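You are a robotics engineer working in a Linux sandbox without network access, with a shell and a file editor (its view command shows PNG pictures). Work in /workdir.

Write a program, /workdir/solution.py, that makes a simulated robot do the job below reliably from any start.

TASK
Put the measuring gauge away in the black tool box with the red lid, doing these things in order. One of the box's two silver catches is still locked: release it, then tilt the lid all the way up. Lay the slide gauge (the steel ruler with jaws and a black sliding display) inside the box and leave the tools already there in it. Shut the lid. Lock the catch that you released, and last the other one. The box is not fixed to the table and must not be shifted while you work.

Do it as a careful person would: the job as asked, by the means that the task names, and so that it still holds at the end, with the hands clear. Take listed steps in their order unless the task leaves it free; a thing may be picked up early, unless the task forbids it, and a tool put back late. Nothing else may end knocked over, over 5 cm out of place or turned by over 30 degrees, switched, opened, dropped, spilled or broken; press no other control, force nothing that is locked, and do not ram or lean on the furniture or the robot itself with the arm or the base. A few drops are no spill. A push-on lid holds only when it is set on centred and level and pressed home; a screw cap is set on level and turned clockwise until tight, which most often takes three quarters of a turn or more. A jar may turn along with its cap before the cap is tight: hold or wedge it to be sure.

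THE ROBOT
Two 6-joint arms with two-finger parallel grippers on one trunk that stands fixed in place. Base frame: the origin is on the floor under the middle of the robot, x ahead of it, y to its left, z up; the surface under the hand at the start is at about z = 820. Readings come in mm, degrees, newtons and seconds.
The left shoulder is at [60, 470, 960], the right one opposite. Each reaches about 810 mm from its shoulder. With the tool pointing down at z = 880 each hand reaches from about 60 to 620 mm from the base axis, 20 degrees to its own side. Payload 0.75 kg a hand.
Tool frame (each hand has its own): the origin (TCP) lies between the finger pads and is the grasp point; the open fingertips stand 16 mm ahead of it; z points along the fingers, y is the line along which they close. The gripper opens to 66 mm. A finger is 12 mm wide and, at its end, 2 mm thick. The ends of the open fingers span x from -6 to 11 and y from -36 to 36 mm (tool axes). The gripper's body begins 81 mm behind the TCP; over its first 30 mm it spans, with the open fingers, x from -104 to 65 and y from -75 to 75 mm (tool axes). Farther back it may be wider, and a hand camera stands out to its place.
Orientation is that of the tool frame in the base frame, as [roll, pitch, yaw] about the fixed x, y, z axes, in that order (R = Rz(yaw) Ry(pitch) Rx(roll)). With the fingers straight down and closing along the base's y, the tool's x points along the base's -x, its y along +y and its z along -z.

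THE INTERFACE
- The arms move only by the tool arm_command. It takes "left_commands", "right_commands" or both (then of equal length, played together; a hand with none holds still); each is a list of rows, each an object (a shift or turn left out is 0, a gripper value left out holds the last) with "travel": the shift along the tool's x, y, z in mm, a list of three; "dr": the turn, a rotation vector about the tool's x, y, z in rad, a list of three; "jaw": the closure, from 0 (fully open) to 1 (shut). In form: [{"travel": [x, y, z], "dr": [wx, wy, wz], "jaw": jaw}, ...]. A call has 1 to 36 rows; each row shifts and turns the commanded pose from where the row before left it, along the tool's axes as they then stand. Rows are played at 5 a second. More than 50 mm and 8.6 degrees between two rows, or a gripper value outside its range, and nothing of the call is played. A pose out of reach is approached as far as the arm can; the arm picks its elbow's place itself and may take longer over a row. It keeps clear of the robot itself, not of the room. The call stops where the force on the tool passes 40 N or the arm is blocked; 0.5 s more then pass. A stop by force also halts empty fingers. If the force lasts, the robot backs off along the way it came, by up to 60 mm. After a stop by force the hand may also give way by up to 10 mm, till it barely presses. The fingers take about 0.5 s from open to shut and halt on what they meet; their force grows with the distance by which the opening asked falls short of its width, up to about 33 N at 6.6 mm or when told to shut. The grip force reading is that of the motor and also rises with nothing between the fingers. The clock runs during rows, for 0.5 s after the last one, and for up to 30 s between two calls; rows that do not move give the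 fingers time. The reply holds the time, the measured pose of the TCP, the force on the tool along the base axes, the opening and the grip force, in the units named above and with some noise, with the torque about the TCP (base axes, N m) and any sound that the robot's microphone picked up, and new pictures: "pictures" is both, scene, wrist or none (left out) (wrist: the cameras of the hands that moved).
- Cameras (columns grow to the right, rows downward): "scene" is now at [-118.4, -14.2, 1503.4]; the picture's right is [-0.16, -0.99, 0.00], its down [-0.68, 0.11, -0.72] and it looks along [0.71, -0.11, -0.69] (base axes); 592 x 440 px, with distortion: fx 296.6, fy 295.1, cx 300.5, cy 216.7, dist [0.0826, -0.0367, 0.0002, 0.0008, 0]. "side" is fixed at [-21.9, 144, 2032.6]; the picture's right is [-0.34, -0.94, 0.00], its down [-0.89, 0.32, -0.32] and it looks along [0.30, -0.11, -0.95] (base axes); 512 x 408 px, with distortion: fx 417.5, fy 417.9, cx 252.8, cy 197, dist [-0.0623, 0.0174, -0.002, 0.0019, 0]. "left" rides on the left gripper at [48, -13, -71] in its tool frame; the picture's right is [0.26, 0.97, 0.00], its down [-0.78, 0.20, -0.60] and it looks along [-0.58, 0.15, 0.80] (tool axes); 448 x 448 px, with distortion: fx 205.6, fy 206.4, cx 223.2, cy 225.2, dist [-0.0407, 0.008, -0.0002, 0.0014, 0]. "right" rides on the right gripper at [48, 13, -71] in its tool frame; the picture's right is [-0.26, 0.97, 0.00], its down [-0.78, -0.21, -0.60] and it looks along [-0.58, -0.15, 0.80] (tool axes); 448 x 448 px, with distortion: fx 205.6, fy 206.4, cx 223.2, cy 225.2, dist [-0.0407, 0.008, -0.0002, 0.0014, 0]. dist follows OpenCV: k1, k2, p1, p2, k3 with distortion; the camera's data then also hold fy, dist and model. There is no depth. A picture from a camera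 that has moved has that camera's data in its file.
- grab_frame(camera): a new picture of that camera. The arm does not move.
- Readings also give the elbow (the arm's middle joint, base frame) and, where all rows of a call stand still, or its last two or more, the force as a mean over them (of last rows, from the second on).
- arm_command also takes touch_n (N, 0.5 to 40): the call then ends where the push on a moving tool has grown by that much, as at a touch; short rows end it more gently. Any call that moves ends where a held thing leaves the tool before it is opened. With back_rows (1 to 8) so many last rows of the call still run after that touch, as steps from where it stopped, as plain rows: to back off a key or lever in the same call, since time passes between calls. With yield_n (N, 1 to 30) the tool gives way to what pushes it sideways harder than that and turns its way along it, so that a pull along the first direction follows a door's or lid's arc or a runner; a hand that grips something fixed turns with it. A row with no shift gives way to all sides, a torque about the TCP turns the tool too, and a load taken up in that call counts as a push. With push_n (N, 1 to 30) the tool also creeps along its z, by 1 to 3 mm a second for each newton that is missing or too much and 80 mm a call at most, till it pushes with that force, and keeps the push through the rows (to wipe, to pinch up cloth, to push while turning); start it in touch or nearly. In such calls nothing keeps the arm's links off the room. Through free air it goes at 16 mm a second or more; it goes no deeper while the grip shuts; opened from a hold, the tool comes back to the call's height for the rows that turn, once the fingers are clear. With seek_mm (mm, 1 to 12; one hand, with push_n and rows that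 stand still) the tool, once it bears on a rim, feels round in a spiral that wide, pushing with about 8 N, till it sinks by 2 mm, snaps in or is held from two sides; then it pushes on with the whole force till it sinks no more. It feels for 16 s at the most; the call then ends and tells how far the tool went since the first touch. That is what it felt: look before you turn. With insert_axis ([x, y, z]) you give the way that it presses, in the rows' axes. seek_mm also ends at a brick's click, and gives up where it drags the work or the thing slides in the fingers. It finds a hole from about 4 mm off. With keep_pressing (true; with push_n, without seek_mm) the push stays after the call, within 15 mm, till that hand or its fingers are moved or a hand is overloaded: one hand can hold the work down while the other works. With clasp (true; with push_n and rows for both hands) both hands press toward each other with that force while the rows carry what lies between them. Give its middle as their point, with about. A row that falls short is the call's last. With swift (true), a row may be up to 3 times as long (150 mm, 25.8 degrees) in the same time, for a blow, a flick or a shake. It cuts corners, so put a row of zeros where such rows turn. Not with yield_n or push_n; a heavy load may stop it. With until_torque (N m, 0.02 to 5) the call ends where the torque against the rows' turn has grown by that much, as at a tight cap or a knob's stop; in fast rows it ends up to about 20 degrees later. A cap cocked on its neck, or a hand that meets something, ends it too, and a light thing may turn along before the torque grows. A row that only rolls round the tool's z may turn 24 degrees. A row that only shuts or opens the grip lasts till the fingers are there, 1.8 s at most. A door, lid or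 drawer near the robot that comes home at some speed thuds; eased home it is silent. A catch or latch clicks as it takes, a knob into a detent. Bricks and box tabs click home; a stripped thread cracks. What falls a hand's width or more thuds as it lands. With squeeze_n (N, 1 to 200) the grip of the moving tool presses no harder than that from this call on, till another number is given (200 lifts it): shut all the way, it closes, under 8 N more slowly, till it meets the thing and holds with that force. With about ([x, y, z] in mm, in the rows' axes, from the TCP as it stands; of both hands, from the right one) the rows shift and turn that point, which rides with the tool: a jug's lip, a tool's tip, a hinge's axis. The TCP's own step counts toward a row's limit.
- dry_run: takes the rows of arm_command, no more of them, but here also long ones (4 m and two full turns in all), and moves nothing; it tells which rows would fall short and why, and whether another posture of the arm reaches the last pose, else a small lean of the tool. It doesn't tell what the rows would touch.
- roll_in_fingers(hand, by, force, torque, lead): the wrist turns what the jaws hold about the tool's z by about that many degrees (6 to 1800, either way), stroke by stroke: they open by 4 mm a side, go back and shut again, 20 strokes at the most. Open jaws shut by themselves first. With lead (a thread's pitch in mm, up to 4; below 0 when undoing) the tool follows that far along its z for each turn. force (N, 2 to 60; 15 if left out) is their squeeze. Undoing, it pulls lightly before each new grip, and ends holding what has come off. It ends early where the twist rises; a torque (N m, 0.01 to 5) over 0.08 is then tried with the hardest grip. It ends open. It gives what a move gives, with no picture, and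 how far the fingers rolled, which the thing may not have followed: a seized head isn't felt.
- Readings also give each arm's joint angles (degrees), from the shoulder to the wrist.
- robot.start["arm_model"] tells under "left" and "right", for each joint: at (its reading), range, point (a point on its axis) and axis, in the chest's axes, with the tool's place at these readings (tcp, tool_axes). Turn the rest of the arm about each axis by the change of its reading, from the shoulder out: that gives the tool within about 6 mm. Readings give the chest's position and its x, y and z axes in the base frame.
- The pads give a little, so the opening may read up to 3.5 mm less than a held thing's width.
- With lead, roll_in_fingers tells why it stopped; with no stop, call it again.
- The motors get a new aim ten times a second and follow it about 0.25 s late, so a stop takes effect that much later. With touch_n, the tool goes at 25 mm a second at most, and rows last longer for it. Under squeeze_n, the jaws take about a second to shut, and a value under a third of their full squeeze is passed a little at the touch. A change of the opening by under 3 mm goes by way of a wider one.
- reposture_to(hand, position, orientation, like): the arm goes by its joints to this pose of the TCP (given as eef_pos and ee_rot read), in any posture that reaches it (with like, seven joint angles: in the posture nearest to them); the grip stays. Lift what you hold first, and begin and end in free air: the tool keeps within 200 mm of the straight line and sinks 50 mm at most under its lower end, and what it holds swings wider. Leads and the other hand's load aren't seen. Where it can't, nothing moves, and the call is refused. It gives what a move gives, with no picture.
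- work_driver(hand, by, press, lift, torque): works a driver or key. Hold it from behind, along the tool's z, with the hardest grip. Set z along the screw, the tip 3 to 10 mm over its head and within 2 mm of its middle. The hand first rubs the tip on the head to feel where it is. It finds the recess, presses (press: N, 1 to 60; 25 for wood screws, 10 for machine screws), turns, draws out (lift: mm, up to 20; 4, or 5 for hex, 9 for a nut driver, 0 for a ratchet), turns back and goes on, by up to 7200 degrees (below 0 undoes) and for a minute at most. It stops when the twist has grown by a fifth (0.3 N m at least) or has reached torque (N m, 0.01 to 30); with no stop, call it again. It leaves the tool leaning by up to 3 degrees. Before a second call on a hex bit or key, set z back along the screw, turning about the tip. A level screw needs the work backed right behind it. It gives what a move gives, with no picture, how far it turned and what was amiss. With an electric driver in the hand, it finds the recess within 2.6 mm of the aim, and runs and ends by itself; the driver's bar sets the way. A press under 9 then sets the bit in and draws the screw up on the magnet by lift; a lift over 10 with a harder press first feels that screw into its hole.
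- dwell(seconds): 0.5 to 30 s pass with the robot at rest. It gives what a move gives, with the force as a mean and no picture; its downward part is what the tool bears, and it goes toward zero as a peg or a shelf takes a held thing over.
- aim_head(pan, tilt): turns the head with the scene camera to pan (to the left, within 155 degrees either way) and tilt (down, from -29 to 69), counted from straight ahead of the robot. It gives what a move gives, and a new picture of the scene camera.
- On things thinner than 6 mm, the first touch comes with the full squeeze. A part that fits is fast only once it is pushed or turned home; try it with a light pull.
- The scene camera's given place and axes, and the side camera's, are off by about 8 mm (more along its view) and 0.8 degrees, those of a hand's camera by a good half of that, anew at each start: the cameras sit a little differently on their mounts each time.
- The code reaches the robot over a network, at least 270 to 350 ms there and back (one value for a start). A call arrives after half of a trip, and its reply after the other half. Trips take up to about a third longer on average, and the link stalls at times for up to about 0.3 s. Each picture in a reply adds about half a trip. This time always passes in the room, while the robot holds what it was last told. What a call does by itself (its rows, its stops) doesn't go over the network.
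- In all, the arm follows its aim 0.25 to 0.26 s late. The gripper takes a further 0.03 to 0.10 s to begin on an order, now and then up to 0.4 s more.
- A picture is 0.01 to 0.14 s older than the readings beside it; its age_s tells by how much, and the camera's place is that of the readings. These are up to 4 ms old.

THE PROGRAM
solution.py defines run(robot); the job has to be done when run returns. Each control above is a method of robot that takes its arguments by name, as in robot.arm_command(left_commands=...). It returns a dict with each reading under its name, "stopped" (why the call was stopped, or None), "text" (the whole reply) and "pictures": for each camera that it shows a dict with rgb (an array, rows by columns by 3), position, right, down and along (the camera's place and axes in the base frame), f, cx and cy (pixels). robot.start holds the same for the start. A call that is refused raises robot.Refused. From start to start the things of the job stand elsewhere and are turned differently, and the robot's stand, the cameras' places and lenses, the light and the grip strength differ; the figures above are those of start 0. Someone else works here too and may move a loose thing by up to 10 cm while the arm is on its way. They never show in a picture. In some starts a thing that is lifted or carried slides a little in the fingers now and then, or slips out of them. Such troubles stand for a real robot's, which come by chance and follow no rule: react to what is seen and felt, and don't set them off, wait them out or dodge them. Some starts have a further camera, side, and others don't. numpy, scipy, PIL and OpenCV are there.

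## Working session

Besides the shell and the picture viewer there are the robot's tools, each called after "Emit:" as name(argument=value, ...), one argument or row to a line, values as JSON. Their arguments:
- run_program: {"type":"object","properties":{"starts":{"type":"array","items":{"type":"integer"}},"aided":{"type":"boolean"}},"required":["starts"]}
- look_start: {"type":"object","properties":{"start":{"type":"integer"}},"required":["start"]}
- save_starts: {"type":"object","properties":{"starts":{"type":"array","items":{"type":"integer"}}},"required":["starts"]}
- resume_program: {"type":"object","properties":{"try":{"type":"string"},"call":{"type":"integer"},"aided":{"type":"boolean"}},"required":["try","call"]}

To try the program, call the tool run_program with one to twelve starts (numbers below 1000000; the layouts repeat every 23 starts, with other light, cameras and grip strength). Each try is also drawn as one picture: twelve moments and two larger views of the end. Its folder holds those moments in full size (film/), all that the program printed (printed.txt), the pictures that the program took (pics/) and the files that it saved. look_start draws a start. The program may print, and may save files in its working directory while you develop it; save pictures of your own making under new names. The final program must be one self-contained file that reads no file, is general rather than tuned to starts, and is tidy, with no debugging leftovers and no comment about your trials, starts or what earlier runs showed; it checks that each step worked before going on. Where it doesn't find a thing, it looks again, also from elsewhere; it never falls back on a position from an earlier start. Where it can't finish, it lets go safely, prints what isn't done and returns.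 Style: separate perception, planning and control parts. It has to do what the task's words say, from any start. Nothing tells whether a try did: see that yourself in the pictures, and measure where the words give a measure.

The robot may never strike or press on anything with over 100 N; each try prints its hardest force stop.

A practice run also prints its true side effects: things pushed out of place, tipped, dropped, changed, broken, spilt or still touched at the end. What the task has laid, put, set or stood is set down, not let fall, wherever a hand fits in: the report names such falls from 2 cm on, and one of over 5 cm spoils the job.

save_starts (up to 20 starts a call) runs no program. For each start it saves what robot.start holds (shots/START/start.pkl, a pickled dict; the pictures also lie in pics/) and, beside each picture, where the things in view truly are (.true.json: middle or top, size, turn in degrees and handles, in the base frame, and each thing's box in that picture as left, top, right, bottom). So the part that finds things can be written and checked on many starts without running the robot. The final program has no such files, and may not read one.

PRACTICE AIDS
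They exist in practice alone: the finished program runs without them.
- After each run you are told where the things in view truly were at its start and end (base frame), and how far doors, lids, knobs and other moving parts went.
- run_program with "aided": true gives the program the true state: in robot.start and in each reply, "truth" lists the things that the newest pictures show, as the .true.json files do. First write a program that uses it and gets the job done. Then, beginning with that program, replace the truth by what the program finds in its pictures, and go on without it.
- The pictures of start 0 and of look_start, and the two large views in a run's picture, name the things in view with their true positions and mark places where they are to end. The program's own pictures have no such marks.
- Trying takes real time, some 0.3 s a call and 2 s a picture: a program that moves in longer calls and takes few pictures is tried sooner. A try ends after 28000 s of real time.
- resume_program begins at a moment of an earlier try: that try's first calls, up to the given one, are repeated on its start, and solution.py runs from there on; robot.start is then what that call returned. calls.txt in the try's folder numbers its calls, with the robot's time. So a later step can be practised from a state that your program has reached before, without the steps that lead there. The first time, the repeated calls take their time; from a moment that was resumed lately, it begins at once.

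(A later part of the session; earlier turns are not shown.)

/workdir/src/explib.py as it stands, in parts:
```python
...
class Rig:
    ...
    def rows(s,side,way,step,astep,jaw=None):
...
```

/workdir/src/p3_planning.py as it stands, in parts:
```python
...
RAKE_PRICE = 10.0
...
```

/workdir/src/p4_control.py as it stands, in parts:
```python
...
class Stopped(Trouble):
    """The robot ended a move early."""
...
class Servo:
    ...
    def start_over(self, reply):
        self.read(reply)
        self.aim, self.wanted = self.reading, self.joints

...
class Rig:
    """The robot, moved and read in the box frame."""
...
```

```bash
cd /workdir && cat src/p2_things.py
```

```text
# ======================================================================================
# Perception: catches, gauge, and what stands in the way
# ======================================================================================

def measure_catch(picture, camera, side):
    """The angle at which a catch's edges fit the picture best, and how well they do (0 to 1)."""
    eye, angles, scores = camera[:3, 3], np.arange(0, CATCH_OPEN + 1, 2), []
    for angle in angles:
        blocks = [Block(catch_frame(side, angle), np.array(low, float), np.array(high, float), UNSURE)
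                  for low, high in CATCH_PARTS]
        points, along = map(np.vstack, zip(*(block_edges(block, eye, rounded=False) for block in blocks)))
        pixels, tangents = picture.across(carry(inverse(camera), points), along @ camera[:3, :3])
        seen = (cast_rays(blocks, eye, points - eye)[0] > 0.995) & picture.shows(pixels)
        normals = (tangents[:, ::-1] * [1, -1])[:, None]
        colours = np.log(sample(picture.colour, pixels[:, None] + np.arange(-2, 3)[:, None] * 0.8 * normals) + 20)
        contrast = np.linalg.norm(colours[:, 2:] - colours[:, :-2], axis=-1).max(1)
        scores.append(np.sum(np.tanh(contrast / 0.7) * seen) / (seen.sum() + 8))
    return angles[np.argmax(scores)], max(scores)


class TopView:
    """A view's picture laid onto a level plane of the box frame."""

    def __init__(self, view, height, middle=(0, 0), half_size=(520, 860), cell=3.0):
        self.points, pixels = from_above(view.picture, view.camera, height, middle, half_size, cell)
        self.seen = view.picture.shows(pixels) & ((self.points - view.camera[:3, 3]) @ view.camera[:3, 2] > 0)
        self.colour = sample(view.picture.colour, pixels)
        self.red, self.green, self.blue = cv2.split(self.colour)
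        self.cell = cell

    def patches(self, mask, least_area):
        """The points of each connected patch that is seen of a mask, the largest first."""
        _, labels, stats, _ = cv2.connectedComponentsWithStats((mask & self.seen).astype(np.uint8))
        areas = stats[1:, cv2.CC_STAT_AREA] * self.cell ** 2
        return [self.points[labels == index + 1] for index in np.argsort(-areas) if areas[index] >= least_area]

    def density(self, mask, blur):
        """A function that tells, for an array of points, how much of their surroundings the mask covers."""
        smooth = cv2.GaussianBlur(mask.astype(np.float32), (0, 0), blur / self.cell)
        return lambda points: sample(smooth, (points[..., :2] - self.points[0, 0, :2]) / self.cell)


def match_gauge(view, digits, yaws):
    """The rough pose of a level gauge whose digits show where a point does, and how well it suits the picture."""
    picture, to_eye = view.picture, view.camera[:3, 3] - digits
    points, _, outward = points_on(DISPLAY_EDGES + SLIDER_EDGES + BEAM_EDGES + JAW_EDGES, 6)
    pixel_size = np.linalg.norm(to_eye) / picture.focal[0]
    best, steps = np.zeros(2), np.arange(-3, 4)
    for gap, *changes in ((3, yaws, 0.05 * steps[1:]), (1.2, steps, 0.015 * steps)):
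        tried = best + list(itertools.product(*changes))
        yaw, nearer = tried.T
        trials = pose(digits + nearer[:, None] * to_eye) @ turned(Z, yaw) @ pose(-DIGITS)
        across = outward * np.clip(1.5 * pixel_size, gap, 5)
        pixels = [picture.project(carry(inverse(view.camera) @ trials, points + k * across)) for k in (-1, 1, 3)]
        inside, outside, beyond = (np.log(sample(picture.colour, p) + 15) for p in pixels)
        contrast = np.linalg.norm(inside - outside, axis=-1) - 0.5 * np.linalg.norm(outside - beyond, axis=-1)
        seen = np.all([picture.shows(p) for p in pixels], 0)
        scores = np.sum(np.tanh(contrast / 0.4).clip(0) * seen, 1) / (seen.sum(1) + 0.25 * len(points))
        scores -= 0.2 * pixel_size ** 2 * np.abs(nearer)
        best = tried[scores.argmax()]
    return trials[scores.argmax()], scores.max()


def fit_gauge(view, gauge):
    """Refines the gauge's pose by its sharp edges, and gives the share of them that fits."""
    picture, guess = view.picture, inverse(view.camera) @ gauge @ pose(DIGITS)
    points, along, outward = points_on(DISPLAY_EDGES + SCALE_EDGES + BEAM_EDGES, 3)
    dark_inside = np.arange(len(points))[:, None] < len(points_on(DISPLAY_EDGES + SCALE_EDGES, 3)[0])

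    def strength(pixels, normals):
        step = sample(picture.colour, pixels + normals) - sample(picture.colour, pixels - normals)
        return np.where(dark_inside, step.mean(-1), np.abs(step).mean(-1))

    def in_camera(values):
        return guess @ nudge(values) @ pose(-DIGITS)

    values, prior = np.zeros(6), np.diag(np.repeat([6, 0.05], 3) ** -2)
    for reach in (np.array([3.5, 3.5, 2.5, 1.8, 1.3, 1]) * picture.focal[0] / np.linalg.norm(guess[:3, 3])).clip(2):
        frame = in_camera(values)
        pixels, normals = edge_normals(picture, carry(frame, points), *(np.array([along, outward]) @ frame[:3, :3].T))
        found, good = search_across(pixels, normals, reach, strength, 3)
        good &= picture.shows(pixels)

        def misses(trial):
            return np.sum((picture.project(carry(in_camera(trial), points)) - found) * normals, 1)[good]

        values = fit_edges(misses, values, prior, reach / 4, 0.5)[0]
    return view.camera @ in_camera(values), np.sum(np.abs(misses(values)) < 0.7) / (picture.shows(pixels).sum() + 10)


def find_digits(view, height):
    """Where the picture shows the glowing cyan of the gauge's digits, on a level plane."""
    top = TopView(view, height)
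    cyan = np.minimum(top.green, top.blue) - top.red - np.abs(top.green - top.blue) / 2
    glowing = cv2.dilate((cyan > 0.1 * (top.green + top.red) + 8).astype(np.uint8), np.ones((3, 3), np.uint8))
    return [patch.mean(0) for patch in top.patches(glowing > 0, 120) if np.ptp(patch, axis=0).max() < 70]


def find_gauge(view, height=DIGITS[2], yaws=range(0, 360, 2)):
    """The pose of the gauge, if it is seen with its digits at about this height; or None."""
    matches = [match_gauge(view, digits, yaws) for digits in find_digits(view, height)[:4]]
    gauge, score = max(matches, key=lambda match: match[1], default=(None, 0))
    if score < 0.3:
        return None
    to_eye = view.camera[:3, 3] - carry(gauge, DIGITS)
    if np.linalg.norm(to_eye) > 1.5 * view.picture.focal[0]:
        return gauge
    fits = []
    for pitch, nearer in itertools.product((0, 12, -12, 24, -24), (0, 0.06, -0.06)):
        fitted, share = fit_gauge(view, pose(nearer * to_eye) @ gauge @ turned(Y, pitch, DIGITS))
        fits.append((fitted, share - 0.5 * np.linalg.norm(fitted[:2, 2])))
    return max(fits, key=lambda fit: fit[1])[0]


def is_in_box(gauge):
    points = carry(gauge, gauge_balls()[:, :3])
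    return bool(np.all(np.abs(points) < [*BOX_HALF, RIM_Z - 10]))


def find_bottle(view):
    """Balls round the green spray bottle, which shows as a long patch from above; or None."""
    top = TopView(view, BOTTLE_GREEN_Z)
    green = top.green - np.maximum(top.red, top.blue) > 0.1 * (top.green + top.red) + 3
    for patch in top.patches(green & (np.abs(top.points[..., 1]) > BOX_HALF[1] + 30), 4000):
        if np.linalg.norm(np.ptp(patch, axis=0)) > 150:
            return BOTTLE_BALLS + [*patch.mean(0)[:2], 0, 0]
    return None


def map_box_floor(view):
    """How cluttered the box is round a point, on its floor or just above.

    Walls, edges and colours count as clutter, and so does what is not seen.
    """
    clutter = False
    for height in (FLOOR_Z + 20, FLOOR_Z):
        top = TopView(view, height, half_size=BOX_HALF + 30)
        shade = np.log(top.colour + 15)
        edges = cv2.morphologyEx(shade, cv2.MORPH_GRADIENT, np.ones((3, 3), np.uint8)).max(-1) > 0.25
        tint = shade - shade.mean(-1, keepdims=True)
        floor = np.all(np.abs(top.points[..., :2]) < BOX_HALF - 8, -1) & top.seen
        coloured = np.linalg.norm(tint - np.median(tint[floor], 0), axis=-1) > 0.2
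        clutter = clutter | edges | coloured | ~floor
    return top.density(clutter, 12)


def map_table(view):
    """How much of the table round a point is not bare wood.  The shelf under it is told apart by its shade."""
    top = TopView(view, 0)
    wood = (top.red > top.green) & (top.green > 0.55 * top.red) & (top.blue < 0.75 * top.red) & top.seen
    return top.density(~wood | (top.red < 0.55 * np.percentile(top.red * wood, 97)), 22)
```

Emit:
run_program(
  starts=[132,155,153,139,140,145,160,148],
)

```text
start 132: the program ran to its end; ended at 504 s after 189 calls; force stops 0; side effects: none; picture: runs/015_start132/film.png
truly, at the start (base frame, mm): left catch middle [346.0, 167.0, 938.0], turned to 0.1 degrees (shut 0.0, open 70.0); tool box lid middle [458.0, 57.0, 978.0], turned to -0.0 degrees (shut 0.0, open 105.0); slide gauge middle [474.0, -266.0, 826.0], turned -38.0 degrees; right catch middle [332.0, -53.0, 912.0], turned to 70.0 degrees (shut 0.0, open 70.0); spray bottle trigger middle [630.0, -519.0, 1000.0], turned to -0.0 degrees (shut 0.0, open 20.0); spray bottle middle [620.0, -490.0, 932.0], turned 110.0 degrees; folded tyre middle [598.0, 598.0, 857.0], turned -91.0 degrees; sliding jaw middle [437.0, -215.0, 828.0], slid to 0.0 (shut 0.0, open 125.0)
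truly, at the end (base frame, mm): left catch middle [347.0, 167.0, 938.0], turned to 0.1 degrees (shut 0.0, open 70.0); tool box lid middle [458.0, 57.0, 978.0], turned to -0.0 degrees (shut 0.0, open 105.0); slide gauge middle [485.0, 93.0, 830.0], turned 86.0 degrees; right catch middle [347.0, -53.0, 938.0], turned to 0.1 degrees (shut 0.0, open 70.0); spray bottle trigger middle [630.0, -519.0, 1000.0], turned to -0.0 degrees (shut 0.0, open 20.0); spray bottle middle [620.0, -490.0, 932.0], turned 110.0 degrees; folded tyre middle [598.0, 598.0, 857.0], turned -91.0 degrees
truly, parts that move: left catch turns from 0 (shut) to 70 (open) degrees: 0.1 at the start, 0.1 to 70 on the way, 0.1 at the end; tool box lid turns from 0 (shut) to 105 (open) degrees: -0 at the start, -0 to 105 on the way, -0 at the end; right catch turns from 0 (shut) to 70 (open) degrees: 70 at the start, 0.1 to 70 on the way, 0.1 at the end; spray bottle trigger turns from 0 (shut) to 20 (open) degrees: -0 at the start, -0 to -0 on the way, -0 at the end; sliding jaw slides from 0 (shut) to 125 (open) mm: 0 at the start, 0 to 0.8 on the way, 0.5 at the end; red rebound knob turns from 0 (shut) to 180 (open) degrees: 0 at the start, 0 to 0 on the way, 0 at the end

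start 155: the program ran to its end; ended at 484 s after 180 calls; force stops 0; side effects: none; picture: runs/015_start155/film.png
truly, at the start (base frame, mm): left catch middle [346.0, 167.0, 938.0], turned to 0.1 degrees (shut 0.0, open 70.0); tool box lid middle [458.0, 57.0, 978.0], turned to -0.0 degrees (shut 0.0, open 105.0); slide gauge middle [474.0, -266.0, 826.0], turned -38.0 degrees; right catch middle [332.0, -53.0, 912.0], turned to 70.0 degrees (shut 0.0, open 70.0); spray bottle trigger middle [630.0, -519.0, 1000.0], turned to -0.0 degrees (shut 0.0, open 20.0); spray bottle middle [620.0, -490.0, 932.0], turned 110.0 degrees; folded tyre middle [598.0, 598.0, 857.0], turned -91.0 degrees; sliding jaw middle [437.0, -215.0, 828.0], slid to 0.0 (shut 0.0, open 125.0)
truly, at the end (base frame, mm): left catch middle [346.0, 167.0, 938.0], turned to 0.1 degrees (shut 0.0, open 70.0); tool box lid middle [458.0, 57.0, 978.0], turned to -0.0 degrees (shut 0.0, open 105.0); slide gauge middle [489.0, 88.0, 830.0], turned 82.0 degrees; right catch middle [347.0, -53.0, 938.0], turned to 0.1 degrees (shut 0.0, open 70.0); spray bottle trigger middle [630.0, -519.0, 1000.0], turned to -0.0 degrees (shut 0.0, open 20.0); spray bottle middle [620.0, -490.0, 932.0], turned 110.0 degrees; folded tyre middle [598.0, 598.0, 857.0], turned -91.0 degrees
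truly, parts that move: left catch turns from 0 (shut) to 70 (open) degrees: 0.1 at the start, 0.1 to 70 on the way, 0.1 at the end; tool box lid turns from 0 (shut) to 105 (open) degrees: -0 at the start, -0 to 105 on the way, -0 at the end; right catch turns from 0 (shut) to 70 (open) degrees: 70 at the start, 0.1 to 70 on the way, 0.1 at the end; spray bottle trigger turns from 0 (shut) to 20 (open) degrees: -0 at the start, -0 to -0 on the way, -0 at the end; sliding jaw slides from 0 (shut) to 125 (open) mm: 0 at the start, 0 to 0 on the way, 0 at the end; red rebound knob turns from 0 (shut) to 180 (open) degrees: 0 at the start, 0 to 0 on the way, 0 at the end

start 153: the program ran to its end; ended at 503 s after 194 calls; force stops 0; side effects: none; picture: runs/015_start153/film.png
truly, at the start (base frame, mm): left catch middle [346.0, 288.0, 938.0], turned to 0.1 degrees (shut 0.0, open 70.0); tool box lid middle [458.0, 178.0, 978.0], turned to -0.0 degrees (shut 0.0, open 105.0); slide gauge middle [327.0, -321.0, 826.0], turned -140.0 degrees; right catch middle [332.0, 68.0, 912.0], turned to 70.0 degrees (shut 0.0, open 70.0); spray bottle trigger middle [630.0, -519.0, 1000.0], turned to -0.0 degrees (shut 0.0, open 20.0); sliding jaw middle [385.0, -295.0, 828.0], slid to 0.0 (shut 0.0, open 125.0); spray bottle middle [620.0, -490.0, 932.0], turned 110.0 degrees; folded tyre middle [598.0, 598.0, 857.0], turned -91.0 degrees; tool box middle [459.0, 178.0, 882.0], turned -90.0 degrees
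truly, at the end (base frame, mm): left catch middle [347.0, 288.0, 938.0], turned to 0.1 degrees (shut 0.0, open 70.0); tool box lid middle [458.0, 178.0, 978.0], turned to -0.0 degrees (shut 0.0, open 105.0); slide gauge middle [480.0, 207.0, 830.0], turned 81.0 degrees; right catch middle [347.0, 68.0, 938.0], turned to 0.1 degrees (shut 0.0, open 70.0); spray bottle trigger middle [630.0, -519.0, 1000.0], turned to -0.0 degrees (shut 0.0, open 20.0); spray bottle middle [620.0, -490.0, 932.0], turned 110.0 degrees; folded tyre middle [598.0, 598.0, 857.0], turned -91.0 degrees
truly, parts that move: left catch turns from 0 (shut) to 70 (open) degrees: 0.1 at the start, 0.1 to 70 on the way, 0.1 at the end; tool box lid turns from 0 (shut) to 105 (open) degrees: -0 at the start, -0 to 105 on the way, -0 at the end; right catch turns from 0 (shut) to 70 (open) degrees: 70 at the start, 0.1 to 70 on the way, 0.1 at the end; spray bottle trigger turns from 0 (shut) to 20 (open) degrees: -0 at the start, -0 to -0 on the way, -0 at the end; sliding jaw slides from 0 (shut) to 125 (open) mm: 0 at the start, 0 to 0 on the way, 0 at the end; red rebound knob turns from 0 (shut) to 180 (open) degrees: 0 at the start, 0 to 0 on the way, 0 at the end

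start 139: the program ran to its end; ended at 400 s after 150 calls; force stops 0; side effects: none; picture: runs/015_start139/film.png
truly, at the start (base frame, mm): left catch middle [346.0, 203.0, 938.0], turned to 0.1 degrees (shut 0.0, open 70.0); tool box lid middle [458.0, 93.0, 978.0], turned to -0.0 degrees (shut 0.0, open 105.0); slide gauge middle [316.0, -217.0, 826.0], turned 142.0 degrees; right catch middle [332.0, -17.0, 912.0], turned to 70.0 degrees (shut 0.0, open 70.0); spray bottle trigger middle [630.0, -519.0, 1000.0], turned to -0.0 degrees (shut 0.0, open 20.0); sliding jaw middle [353.0, -268.0, 828.0], slid to 0.0 (shut 0.0, open 125.0); spray bottle middle [620.0, -490.0, 932.0], turned 110.0 degrees; folded tyre middle [598.0, 598.0, 857.0], turned -91.0 degrees
truly, at the end (base frame, mm): left catch middle [347.0, 203.0, 938.0], turned to 0.1 degrees (shut 0.0, open 70.0); tool box lid middle [458.0, 93.0, 978.0], turned to -0.0 degrees (shut 0.0, open 105.0); slide gauge middle [482.0, 113.0, 830.0], turned 86.0 degrees; right catch middle [346.0, -17.0, 938.0], turned to 0.1 degrees (shut 0.0, open 70.0); spray bottle trigger middle [630.0, -519.0, 1000.0], turned to -0.0 degrees (shut 0.0, open 20.0); spray bottle middle [620.0, -490.0, 932.0], turned 110.0 degrees; folded tyre middle [598.0, 598.0, 857.0], turned -91.0 degrees
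truly, parts that move: left catch turns from 0 (shut) to 70 (open) degrees: 0.1 at the start, 0.1 to 70 on the way, 0.1 at the end; tool box lid turns from 0 (shut) to 105 (open) degrees: -0 at the start, -0 to 105 on the way, -0 at the end; right catch turns from 0 (shut) to 70 (open) degrees: 70 at the start, 0.1 to 70 on the way, 0.1 at the end; spray bottle trigger turns from 0 (shut) to 20 (open) degrees: -0 at the start, -0 to -0 on the way, -0 at the end; sliding jaw slides from 0 (shut) to 125 (open) mm: 0 at the start, 0 to 0 on the way, 0 at the end; red rebound knob turns from 0 (shut) to 180 (open) degrees: 0 at the start, 0 to 0 on the way, 0 at the end

start 140: the program ran to its end; ended at 420 s after 159 calls; force stops 0; side effects: none; picture: runs/015_start140/film.png
truly, at the start (base frame, mm): left catch middle [396.0, 140.0, 938.0], turned to 0.1 degrees (shut 0.0, open 70.0); tool box lid middle [508.0, 30.0, 978.0], turned to -0.0 degrees (shut 0.0, open 105.0); slide gauge middle [345.0, -483.0, 826.0], turned -120.0 degrees; right catch middle [382.0, -80.0, 912.0], turned to 70.0 degrees (shut 0.0, open 70.0); sliding jaw middle [390.0, -439.0, 828.0], slid to 0.0 (shut 0.0, open 125.0); spray bottle trigger middle [680.0, -569.0, 1000.0], turned to -0.0 degrees (shut 0.0, open 20.0)
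truly, at the end (base frame, mm): left catch middle [397.0, 140.0, 938.0], turned to 0.1 degrees (shut 0.0, open 70.0); tool box lid middle [508.0, 30.0, 978.0], turned to -0.0 degrees (shut 0.0, open 105.0); slide gauge middle [519.0, 42.0, 830.0], turned 94.0 degrees; right catch middle [396.0, -80.0, 938.0], turned to 0.1 degrees (shut 0.0, open 70.0); spray bottle trigger middle [680.0, -569.0, 1000.0], turned to -0.0 degrees (shut 0.0, open 20.0)
truly, parts that move: left catch turns from 0 (shut) to 70 (open) degrees: 0.1 at the start, 0.1 to 70 on the way, 0.1 at the end; tool box lid turns from 0 (shut) to 105 (open) degrees: -0 at the start, -0 to 105 on the way, -0 at the end; right catch turns from 0 (shut) to 70 (open) degrees: 70 at the start, 0.1 to 70 on the way, 0.1 at the end; sliding jaw slides from 0 (shut) to 125 (open) mm: 0 at the start, 0 to 0.1 on the way, 0.1 at the end; spray bottle trigger turns from 0 (shut) to 20 (open) degrees: -0 at the start, -0 to -0 on the way, -0 at the end; red rebound knob turns from 0 (shut) to 180 (open) degrees: 0 at the start, 0 to 0 on the way, 0 at the end

start 145: the program ran to its end; ended at 401 s after 155 calls; force stops 0; side effects: none; picture: runs/015_start145/film.png
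truly, at the start (base frame, mm): left catch middle [346.0, 98.0, 938.0], turned to 0.1 degrees (shut 0.0, open 70.0); tool box lid middle [458.0, -12.0, 978.0], turned to -0.0 degrees (shut 0.0, open 105.0); slide gauge middle [419.0, -398.0, 826.0], turned -164.0 degrees; right catch middle [332.0, -122.0, 912.0], turned to 70.0 degrees (shut 0.0, open 70.0); spray bottle trigger middle [630.0, -519.0, 1000.0], turned to -0.0 degrees (shut 0.0, open 20.0); sliding jaw middle [482.0, -397.0, 828.0], slid to 0.0 (shut 0.0, open 125.0); spray bottle middle [620.0, -490.0, 932.0], turned 110.0 degrees; folded tyre middle [598.0, 598.0, 857.0], turned -91.0 degrees
truly, at the end (base frame, mm): left catch middle [346.0, 98.0, 938.0], turned to 0.1 degrees (shut 0.0, open 70.0); tool box lid middle [458.0, -12.0, 978.0], turned to -0.0 degrees (shut 0.0, open 105.0); slide gauge middle [439.0, -13.0, 830.0], turned -97.0 degrees; right catch middle [347.0, -122.0, 938.0], turned to 0.1 degrees (shut 0.0, open 70.0); spray bottle trigger middle [630.0, -519.0, 1000.0], turned to -0.0 degrees (shut 0.0, open 20.0); spray bottle middle [620.0, -490.0, 932.0], turned 110.0 degrees; folded tyre middle [598.0, 598.0, 857.0], turned -91.0 degrees
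truly, parts that move: left catch turns from 0 (shut) to 70 (open) degrees: 0.1 at the start, 0.1 to 70 on the way, 0.1 at the end; tool box lid turns from 0 (shut) to 105 (open) degrees: -0 at the start, -0 to 105 on the way, -0 at the end; right catch turns from 0 (shut) to 70 (open) degrees: 70 at the start, 0.1 to 70 on the way, 0.1 at the end; spray bottle trigger turns from 0 (shut) to 20 (open) degrees: -0 at the start, -0 to -0 on the way, -0 at the end; sliding jaw slides from 0 (shut) to 125 (open) mm: 0 at the start, 0 to 0 on the way, -0 at the end; red rebound knob turns from 0 (shut) to 180 (open) degrees: 0 at the start, 0 to 0 on the way, 0 at the end

start 160: the program ran to its end; ended at 406 s after 152 calls; force stops 0; side effects: none; picture: runs/015_start160/film.png
truly, at the start (base frame, mm): left catch middle [346.0, 99.0, 938.0], turned to 0.1 degrees (shut 0.0, open 70.0); tool box lid middle [458.0, -11.0, 978.0], turned to -0.0 degrees (shut 0.0, open 105.0); slide gauge middle [428.0, -443.0, 826.0], turned -145.0 degrees; right catch middle [332.0, -121.0, 912.0], turned to 70.0 degrees (shut 0.0, open 70.0); spray bottle trigger middle [630.0, -519.0, 1000.0], turned to -0.0 degrees (shut 0.0, open 20.0); sliding jaw middle [488.0, -423.0, 828.0], slid to 0.0 (shut 0.0, open 125.0); spray bottle middle [620.0, -490.0, 932.0], turned 110.0 degrees; folded tyre middle [598.0, 598.0, 857.0], turned -91.0 degrees
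truly, at the end (base frame, mm): left catch middle [346.0, 99.0, 938.0], turned to 0.1 degrees (shut 0.0, open 70.0); tool box lid middle [458.0, -11.0, 978.0], turned to -0.0 degrees (shut 0.0, open 105.0); slide gauge middle [441.0, 0.0, 830.0], turned -98.0 degrees; right catch middle [347.0, -121.0, 938.0], turned to 0.1 degrees (shut 0.0, open 70.0); spray bottle trigger middle [630.0, -519.0, 1000.0], turned to -0.0 degrees (shut 0.0, open 20.0); spray bottle middle [620.0, -490.0, 932.0], turned 110.0 degrees
truly, parts that move: left catch turns from 0 (shut) to 70 (open) degrees: 0.1 at the start, 0.1 to 70 on the way, 0.1 at the end; tool box lid turns from 0 (shut) to 105 (open) degrees: -0 at the start, -0 to 105 on the way, -0 at the end; right catch turns from 0 (shut) to 70 (open) degrees: 70 at the start, 0.1 to 70 on the way, 0.1 at the end; spray bottle trigger turns from 0 (shut) to 20 (open) degrees: -0 at the start, -0 to -0 on the way, -0 at the end; sliding jaw slides from 0 (shut) to 125 (open) mm: 0 at the start, 0 to 0 on the way, -0 at the end; red rebound knob turns from 0 (shut) to 180 (open) degrees: 0 at the start, 0 to 0 on the way, 0 at the end

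start 148: the program ran to its end; ended at 404 s after 155 calls; force stops 0; side effects: none; picture: runs/015_start148/film.png
truly, at the start (base frame, mm): left catch middle [321.0, 180.0, 938.0], turned to 0.1 degrees (shut 0.0, open 70.0); tool box lid middle [433.0, 70.0, 978.0], turned to -0.0 degrees (shut 0.0, open 105.0); slide gauge middle [469.0, -415.0, 826.0], turned -4.0 degrees; right catch middle [307.0, -40.0, 912.0], turned to 70.0 degrees (shut 0.0, open 70.0); sliding jaw middle [409.0, -394.0, 828.0], slid to 0.0 (shut 0.0, open 125.0)
truly, at the end (base frame, mm): left catch middle [322.0, 180.0, 938.0], turned to 0.1 degrees (shut 0.0, open 70.0); tool box lid middle [433.0, 70.0, 978.0], turned to -0.0 degrees (shut 0.0, open 105.0); slide gauge middle [459.0, 104.0, 830.0], turned 86.0 degrees; right catch middle [322.0, -40.0, 938.0], turned to 0.1 degrees (shut 0.0, open 70.0)
truly, parts that move: left catch turns from 0 (shut) to 70 (open) degrees: 0.1 at the start, 0.1 to 70 on the way, 0.1 at the end; tool box lid turns from 0 (shut) to 105 (open) degrees: -0 at the start, -0 to 105 on the way, -0 at the end; right catch turns from 0 (shut) to 70 (open) degrees: 70 at the start, 0.1 to 70 on the way, 0.1 at the end; sliding jaw slides from 0 (shut) to 125 (open) mm: 0 at the start, 0 to 0 on the way, 0 at the end; spray bottle trigger turns from 0 (shut) to 20 (open) degrees: -0 at the start, -0 to -0 on the way, -0 at the end
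```

```bash
cd /workdir; cat my/ev.sh; my/ev.sh 015 | cut -c1-170 | head -70
```

```text
#!/bin/sh
# my/ev.sh 013 : notable events of a batch
for d in /workdir/runs/$1_start*; do echo "$(basename $d) $(grep -c plan_carriage $d/out.txt)pl $(tail -1 $d/out.txt | cut -c1-40) $(head -c 200 $d/printed.txt)"; grep -E "TROUBLE|CRASH|!!|plan_rake \(" $d/out.txt | grep -v "click None" | cut -c1-150; done
015_start132 3pl cpu 50.84 
   !! 89 None stopped in row 9 (right hand): the held thing left the tool; the commanded pose is now the measured one
   TROUBLE 89 stow>pick>move the gauge slipped out of the right hand
015_start139 1pl cpu 28.6 
015_start140 1pl cpu 24.08 
015_start145 1pl cpu 25.21 
015_start148 1pl cpu 26.17 
015_start153 2pl cpu 39.24 
015_start155 2pl cpu 38.95 
015_start160 1pl cpu 23.92 
```

View /workdir/runs/015_start132/film.png

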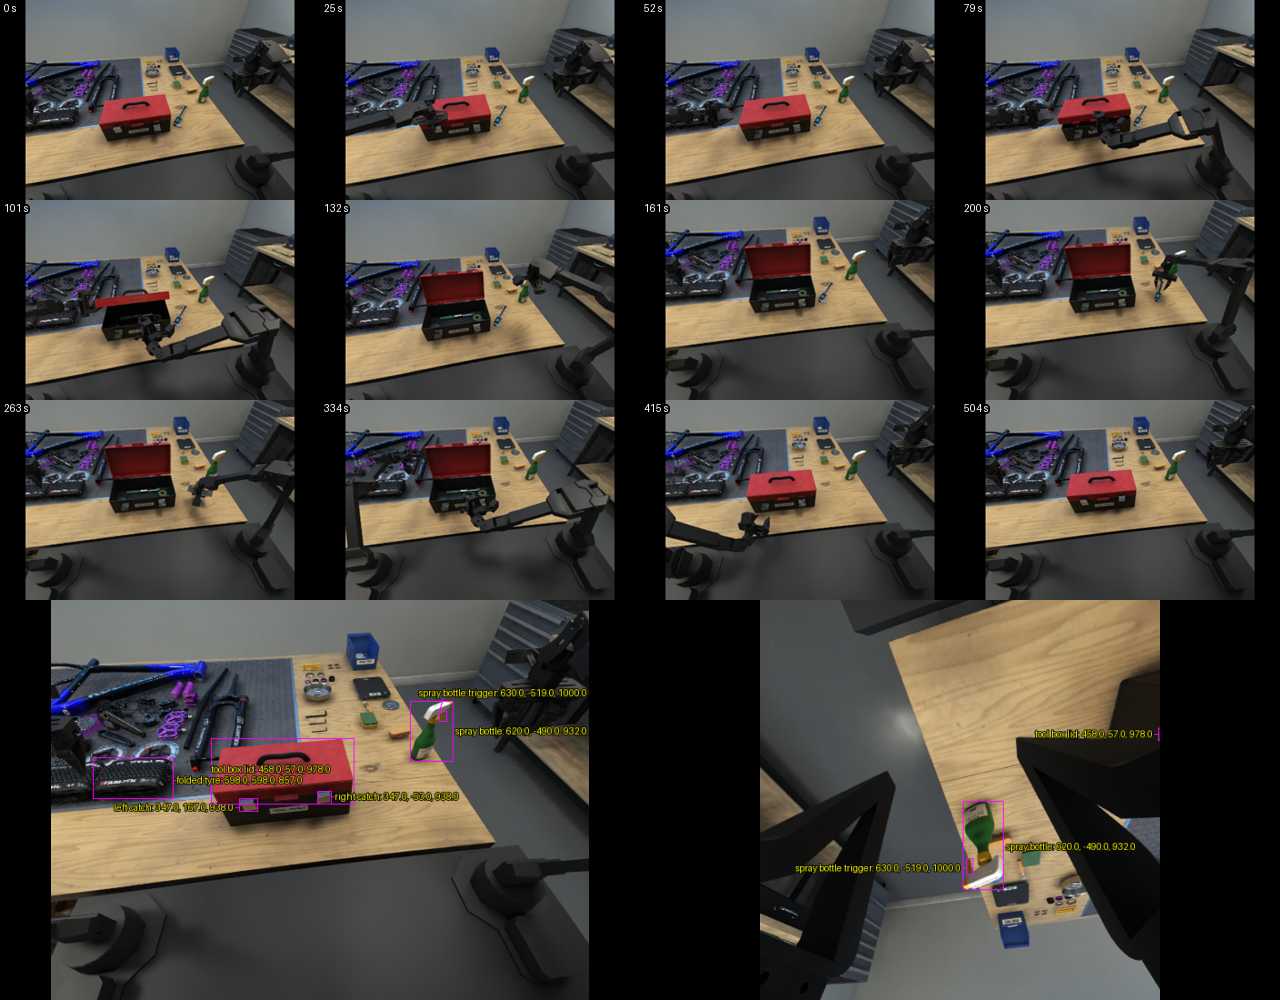

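```bash
cd /workdir && cat mk.sh && cat > src/x_inj.py <<'E'
_send0=Rig.send;INJ={'rng':None,'last':-100}
def _send(self,side,rows,**o):
    if INJ['rng'] is None: INJ['rng']=np.random.default_rng(int(self.robot.start['pictures']['scene']['rgb'].sum()))
    rng=INJ['rng']
    if 'dr' in rows[0] and NCALL[0]>INJ['last']+35 and rng.random()<0.06:
        INJ['last']=NCALL[0];_send0(self,side,rows[:max(1,int(len(rows)*rng.random()))],**o)
        self.servos[side].start_over(self.reply);raise Stopped('INJECTED')
    _send0(self,side,rows,**o)
Rig.send=_send
_rake0=plan_rake
def plan_rake(*a):
    global RAKE_PRICE
    if 'raked' not in INJ: INJ['raked']=1;RAKE_PRICE=-100
    try: return _rake0(*a)
    finally: RAKE_PRICE=10.0
E
cat src/x_log.py src/x_inj.py > /tmp/x.py && ./mk.sh /tmp/x.py
```

```text
#!/bin/sh
cd /workdir; cat src/p0_head.py src/p1_perception.py src/p2_things.py src/p3_planning.py src/p4_control.py src/p5_job.py "$@" > solution.py; python3 -m py_compile solution.py
```

Emit:
run_program(
  starts=[201,202,203,204,205,206],
  aided=true,
)

```text
start 201: the program ran to its end; ended at 493 s after 187 calls; force stops 0; side effects: none; picture: runs/016_start201/film.png
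truly, at the start (base frame, mm): left catch middle [346.0, 167.0, 938.0], turned to 0.1 degrees (shut 0.0, open 70.0); tool box lid middle [458.0, 57.0, 978.0], turned to -0.0 degrees (shut 0.0, open 105.0); slide gauge middle [474.0, -266.0, 826.0], turned -38.0 degrees; right catch middle [332.0, -53.0, 912.0], turned to 70.0 degrees (shut 0.0, open 70.0); spray bottle trigger middle [630.0, -519.0, 1000.0], turned to -0.0 degrees (shut 0.0, open 20.0); spray bottle middle [620.0, -490.0, 932.0], turned 110.0 degrees; folded tyre middle [598.0, 598.0, 857.0], turned -91.0 degrees; sliding jaw middle [437.0, -215.0, 828.0], slid to 0.0 (shut 0.0, open 125.0)
truly, at the end (base frame, mm): left catch middle [346.0, 167.0, 938.0], turned to 0.1 degrees (shut 0.0, open 70.0); tool box lid middle [458.0, 57.0, 978.0], turned to -0.0 degrees (shut 0.0, open 105.0); slide gauge middle [476.0, 92.0, 830.0], turned 89.0 degrees; right catch middle [347.0, -53.0, 938.0], turned to 0.1 degrees (shut 0.0, open 70.0); spray bottle trigger middle [630.0, -519.0, 1000.0], turned to -0.0 degrees (shut 0.0, open 20.0); spray bottle middle [620.0, -490.0, 932.0], turned 110.0 degrees
truly, parts that move: left catch turns from 0 (shut) to 70 (open) degrees: 0.1 at the start, 0.1 to 70 on the way, 0.1 at the end; tool box lid turns from 0 (shut) to 105 (open) degrees: -0 at the start, -0 to 105 on the way, -0 at the end; right catch turns from 0 (shut) to 70 (open) degrees: 70 at the start, 0.1 to 70 on the way, 0.1 at the end; spray bottle trigger turns from 0 (shut) to 20 (open) degrees: -0 at the start, -0 to -0 on the way, -0 at the end; sliding jaw slides from 0 (shut) to 125 (open) mm: 0 at the start, 0 to 0 on the way, 0 at the end; red rebound knob turns from 0 (shut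) to 180 (open) degrees: 0 at the start, 0 to 0 on the way, 0 at the end

start 202: the program ran to its end; ended at 665 s after 249 calls; force stops 0; side effects: none; picture: runs/016_start202/film.png
truly, at the start (base frame, mm): left catch middle [346.0, 112.0, 938.0], turned to 0.1 degrees (shut 0.0, open 70.0); tool box lid middle [458.0, 2.0, 978.0], turned to -0.0 degrees (shut 0.0, open 105.0); slide gauge middle [396.0, -363.0, 826.0], turned -13.0 degrees; right catch middle [332.0, -108.0, 912.0], turned to 70.0 degrees (shut 0.0, open 70.0); sliding jaw middle [341.0, -332.0, 828.0], slid to 0.0 (shut 0.0, open 125.0); spray bottle trigger middle [630.0, -569.0, 1000.0], turned to -0.0 degrees (shut 0.0, open 20.0); spray bottle middle [620.0, -540.0, 932.0], turned 110.0 degrees; folded tyre middle [598.0, 548.0, 857.0], turned -91.0 degrees
truly, at the end (base frame, mm): left catch middle [346.0, 112.0, 938.0], turned to 0.1 degrees (shut 0.0, open 70.0); tool box lid middle [458.0, 2.0, 978.0], turned to -0.0 degrees (shut 0.0, open 105.0); slide gauge middle [481.0, 37.0, 830.0], turned 90.0 degrees; right catch middle [346.0, -108.0, 938.0], turned to 0.0 degrees (shut 0.0, open 70.0); spray bottle trigger middle [630.0, -569.0, 1000.0], turned to -0.0 degrees (shut 0.0, open 20.0); spray bottle middle [620.0, -540.0, 932.0], turned 110.0 degrees; folded tyre middle [598.0, 548.0, 857.0], turned -91.0 degrees
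truly, parts that move: left catch turns from 0 (shut) to 70 (open) degrees: 0.1 at the start, -0 to 70 on the way, 0.1 at the end; tool box lid turns from 0 (shut) to 105 (open) degrees: -0 at the start, -0 to 105 on the way, -0 at the end; right catch turns from 0 (shut) to 70 (open) degrees: 70 at the start, -0 to 70 on the way, 0 at the end; sliding jaw slides from 0 (shut) to 125 (open) mm: 0 at the start, 0 to 0 on the way, 0 at the end; spray bottle trigger turns from 0 (shut) to 20 (open) degrees: -0 at the start, -0 to -0 on the way, -0 at the end; red rebound knob turns from 0 (shut) to 180 (open) degrees: 0 at the start, 0 to 0 on the way, 0 at the end

start 203: the program ran to its end; ended at 586 s after 228 calls; force stops 0; side effects: none; picture: runs/016_start203/film.png
truly, at the start (base frame, mm): left catch middle [346.0, 107.0, 938.0], turned to 0.1 degrees (shut 0.0, open 70.0); tool box lid middle [458.0, -3.0, 978.0], turned to -0.0 degrees (shut 0.0, open 105.0); slide gauge middle [286.0, -435.0, 826.0], turned -62.0 degrees; right catch middle [332.0, -113.0, 912.0], turned to 70.0 degrees (shut 0.0, open 70.0); sliding jaw middle [273.0, -373.0, 828.0], slid to 0.0 (shut 0.0, open 125.0); folded tyre middle [598.0, 398.0, 857.0], turned -91.0 degrees; spray bottle trigger middle [630.0, -719.0, 1000.0], turned to -0.0 degrees (shut 0.0, open 20.0)
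truly, at the end (base frame, mm): left catch middle [364.0, 111.0, 938.0], turned to 0.1 degrees (shut 0.0, open 70.0); tool box lid middle [473.0, -2.0, 978.0], turned to -0.0 degrees (shut 0.0, open 105.0); slide gauge middle [490.0, 33.0, 830.0], turned 88.0 degrees; right catch middle [358.0, -109.0, 938.0], turned to 0.1 degrees (shut 0.0, open 70.0); folded tyre middle [598.0, 398.0, 857.0], turned -91.0 degrees; spray bottle trigger middle [630.0, -719.0, 1000.0], turned to -0.0 degrees (shut 0.0, open 20.0)
truly, parts that move: left catch turns from 0 (shut) to 70 (open) degrees: 0.1 at the start, 0.1 to 70 on the way, 0.1 at the end; tool box lid turns from 0 (shut) to 105 (open) degrees: -0 at the start, -0 to 105 on the way, -0 at the end; right catch turns from 0 (shut) to 70 (open) degrees: 70 at the start, 0.1 to 70 on the way, 0.1 at the end; sliding jaw slides from 0 (shut) to 125 (open) mm: 0 at the start, 0 to 0 on the way, 0 at the end; spray bottle trigger turns from 0 (shut) to 20 (open) degrees: -0 at the start, -0 to -0 on the way, -0 at the end; red rebound knob turns from 0 (shut) to 180 (open) degrees: 0 at the start, 0 to 0 on the way, 0 at the end

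start 204: the program ran to its end; ended at 631 s after 246 calls; force stops 0; side effects: none; picture: runs/016_start204/film.png
truly, at the start (base frame, mm): left catch middle [301.0, 130.0, 938.0], turned to 0.1 degrees (shut 0.0, open 70.0); tool box lid middle [413.0, 20.0, 978.0], turned to -0.0 degrees (shut 0.0, open 105.0); slide gauge middle [407.0, -424.0, 826.0], turned -117.0 degrees; right catch middle [287.0, -90.0, 912.0], turned to 70.0 degrees (shut 0.0, open 70.0); sliding jaw middle [450.0, -378.0, 828.0], slid to 0.0 (shut 0.0, open 125.0); spray bottle trigger middle [680.0, -519.0, 1000.0], turned to -0.0 degrees (shut 0.0, open 20.0); spray bottle middle [670.0, -490.0, 932.0], turned 110.0 degrees
truly, at the end (base frame, mm): left catch middle [303.0, 130.0, 938.0], turned to 0.1 degrees (shut 0.0, open 70.0); tool box lid middle [414.0, 20.0, 978.0], turned to -0.0 degrees (shut 0.0, open 105.0); slide gauge middle [440.0, 53.0, 830.0], turned 85.0 degrees; right catch middle [302.0, -90.0, 938.0], turned to 0.1 degrees (shut 0.0, open 70.0); spray bottle trigger middle [680.0, -519.0, 1000.0], turned to -0.0 degrees (shut 0.0, open 20.0)
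truly, parts that move: left catch turns from 0 (shut) to 70 (open) degrees: 0.1 at the start, 0 to 70 on the way, 0.1 at the end; tool box lid turns from 0 (shut) to 105 (open) degrees: -0 at the start, -0 to 105 on the way, -0 at the end; right catch turns from 0 (shut) to 70 (open) degrees: 70 at the start, 0.1 to 70 on the way, 0.1 at the end; sliding jaw slides from 0 (shut) to 125 (open) mm: 0 at the start, 0 to 0 on the way, 0 at the end; spray bottle trigger turns from 0 (shut) to 20 (open) degrees: -0 at the start, -0 to -0 on the way, -0 at the end; red rebound knob turns from 0 (shut) to 180 (open) degrees: 0 at the start, 0 to 0 on the way, 0 at the end

start 205: the program ran to its end; ended at 551 s after 214 calls; force stops 0; side effects: none; picture: runs/016_start205/film.png
truly, at the start (base frame, mm): left catch middle [314.0, 80.0, 938.0], turned to 0.1 degrees (shut 0.0, open 70.0); tool box lid middle [426.0, -30.0, 978.0], turned to -0.0 degrees (shut 0.0, open 105.0); slide gauge middle [418.0, -402.0, 826.0], turned 17.0 degrees; right catch middle [300.0, -140.0, 912.0], turned to 70.0 degrees (shut 0.0, open 70.0); sliding jaw middle [355.0, -403.0, 828.0], slid to 0.0 (shut 0.0, open 125.0); spray bottle trigger middle [630.0, -569.0, 1000.0], turned to -0.0 degrees (shut 0.0, open 20.0); spray bottle middle [620.0, -540.0, 932.0], turned 110.0 degrees; folded tyre middle [598.0, 548.0, 857.0], turned -91.0 degrees
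truly, at the end (base frame, mm): left catch middle [314.0, 80.0, 938.0], turned to 0.1 degrees (shut 0.0, open 70.0); tool box lid middle [426.0, -30.0, 978.0], turned to -0.0 degrees (shut 0.0, open 105.0); slide gauge middle [455.0, 39.0, 830.0], turned 82.0 degrees; right catch middle [314.0, -140.0, 938.0], turned to 0.1 degrees (shut 0.0, open 70.0); spray bottle trigger middle [630.0, -569.0, 1000.0], turned to -0.0 degrees (shut 0.0, open 20.0); spray bottle middle [620.0, -540.0, 932.0], turned 110.0 degrees; folded tyre middle [598.0, 548.0, 857.0], turned -91.0 degrees
truly, parts that move: left catch turns from 0 (shut) to 70 (open) degrees: 0.1 at the start, 0.1 to 70 on the way, 0.1 at the end; tool box lid turns from 0 (shut) to 105 (open) degrees: -0 at the start, -0 to 105 on the way, -0 at the end; right catch turns from 0 (shut) to 70 (open) degrees: 70 at the start, 0.1 to 70 on the way, 0.1 at the end; sliding jaw slides from 0 (shut) to 125 (open) mm: 0 at the start, 0 to 0.2 on the way, 0.2 at the end; spray bottle trigger turns from 0 (shut) to 20 (open) degrees: -0 at the start, -0 to -0 on the way, -0 at the end; red rebound knob turns from 0 (shut) to 180 (open) degrees: 0 at the start, 0 to 0 on the way, 0 at the end

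start 206: the program ran to its end; ended at 525 s after 195 calls; force stops 0; side effects: none; picture: runs/016_start206/film.png
truly, at the start (base frame, mm): left catch middle [346.0, 99.0, 938.0], turned to 0.1 degrees (shut 0.0, open 70.0); tool box lid middle [458.0, -11.0, 978.0], turned to -0.0 degrees (shut 0.0, open 105.0); slide gauge middle [428.0, -443.0, 826.0], turned -145.0 degrees; right catch middle [332.0, -121.0, 912.0], turned to 70.0 degrees (shut 0.0, open 70.0); spray bottle trigger middle [630.0, -519.0, 1000.0], turned to -0.0 degrees (shut 0.0, open 20.0); sliding jaw middle [488.0, -423.0, 828.0], slid to 0.0 (shut 0.0, open 125.0); spray bottle middle [620.0, -490.0, 932.0], turned 110.0 degrees; folded tyre middle [598.0, 598.0, 857.0], turned -91.0 degrees
truly, at the end (base frame, mm): left catch middle [346.0, 99.0, 938.0], turned to 0.1 degrees (shut 0.0, open 70.0); tool box lid middle [458.0, -11.0, 978.0], turned to -0.0 degrees (shut 0.0, open 105.0); slide gauge middle [440.0, -2.0, 830.0], turned -97.0 degrees; right catch middle [347.0, -121.0, 938.0], turned to 0.1 degrees (shut 0.0, open 70.0); spray bottle trigger middle [630.0, -519.0, 1000.0], turned to -0.0 degrees (shut 0.0, open 20.0); spray bottle middle [620.0, -490.0, 932.0], turned 110.0 degrees
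truly, parts that move: left catch turns from 0 (shut) to 70 (open) degrees: 0.1 at the start, 0.1 to 70 on the way, 0.1 at the end; tool box lid turns from 0 (shut) to 105 (open) degrees: -0 at the start, -0 to 105 on the way, -0 at the end; right catch turns from 0 (shut) to 70 (open) degrees: 70 at the start, 0.1 to 70 on the way, 0.1 at the end; spray bottle trigger turns from 0 (shut) to 20 (open) degrees: -0 at the start, -0 to -0 on the way, -0 at the end; sliding jaw slides from 0 (shut) to 125 (open) mm: 0 at the start, 0 to 0 on the way, -0 at the end; red rebound knob turns from 0 (shut) to 180 (open) degrees: 0 at the start, 0 to 0 on the way, 0 at the end
```

```bash
cd /workdir && my/ev.sh 016 | cut -c1-130 | head -70; echo; awk '{n=split($0,a," "); for(i=1;i<=n;i++) if (a[i] ~ /^[0-9]+,-?[0-9]+$/) {k=(a[i] ~ /,-/)?"r":"l"; if(last[k]!=a[i]){print; last[k]=a[i]}}}' runs/016_start203/out.txt | uniq | cut -c1-170
```

```text
016_start201 1pl cpu 32.06 
   TROUBLE 54 views>park>_send INJECTED
    plan_rake ('right', '[-41.0,27.0,2.0]', '[-41.0,-35.0,2.0]')
   TROUBLE 90 set_down>move>_send INJECTED
   TROUBLE 161 settle>move>_send INJECTED
016_start202 1pl cpu 37.67 
   TROUBLE 13 release>move>_send INJECTED
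   TROUBLE 63 swing>move>_send INJECTED
    plan_rake ('right', '[-41.0,27.0,2.0]', '[-41.0,-35.0,2.0]')
   TROUBLE 123 engage>move>_send INJECTED
   TROUBLE 176 lock>move>_send INJECTED
   TROUBLE 217 lock>move>_send INJECTED
016_start203 1pl cpu 33.26 
   TROUBLE 11 release>move>_send INJECTED
   TROUBLE 47 swing>move>_send INJECTED
    plan_rake ('right', '[-41.0,-27.0,2.0]', '[-41.0,35.0,2.0]')
   !! 178 thud None
   TROUBLE 178 swing>move>_send INJECTED
016_start204 1pl cpu 40.46 
   TROUBLE 10 release>move>_send INJECTED
   TROUBLE 52 engage>move>_send INJECTED
   TROUBLE 89 swing>move>_send INJECTED
    plan_rake ('right', '[-41.0,27.0,2.0]', '[-41.0,-35.0,2.0]')
   TROUBLE 139 shut>park>_send INJECTED
   TROUBLE 193 inspect>travel>_send INJECTED
016_start205 2pl cpu 38.36 
   TROUBLE 43 swing>move>_send INJECTED
    plan_rake ('right', '[-41.0,27.0,2.0]', '[-41.0,-35.0,2.0]')
   !! 76 None stopped in row 9 (right hand): the held thing left the tool; the commanded pose is now the measured one
   TROUBLE 76 pick>move>_send the gauge slipped out of the right hand
   TROUBLE 116 swing>move>_send INJECTED
   TROUBLE 161 swing>move>_send INJECTED
016_start206 1pl cpu 29.42 
   TROUBLE 34 engage>move>_send INJECTED
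    plan_rake ('right', '[-41.0,27.0,2.0]', '[-41.0,-35.0,2.0]')
   TROUBLE 88 close_in>move>_send INJECTED

1 free_lid>inspect>travel r [-169,-79,251] e [1.3,0.9,1.4] F [-6,-15,-8] el72 l0.1 r70.0 t-0.0 358,107 358,-113 G286,-435,826 y-62.0 t0
174 shut>engage>move l [-106,-5,211] e [-6.6,-3.8,14.4] F [-11,19,3] el102 l70.0 r70.0 t12.9 359,105 360,-115 G476,31,830 y90.0 t0
175 shut>swing>move l [-105,-7,210] e [-8.4,-5.5,0.6] F [-12,6,-3] el102 l70.0 r70.0 t12.7 360,104 362,-116 G477,30,830 y90.0 t0
176 shut>swing>move l [-91,0,221] e [1.8,1.4,-0.2] F [-5,-1,-10] el101 l70.0 r70.0 t15.4 375,110 369,-110 G489,32,830 y88.0 t0
177 shut>leave>move r [-38,-240,199] e [0.7,0.3,5.8] F [14,2,-7] el117 l70.0 r70.0 t15.6 376,111 370,-109 G490,33,830 y88.0 t0
```

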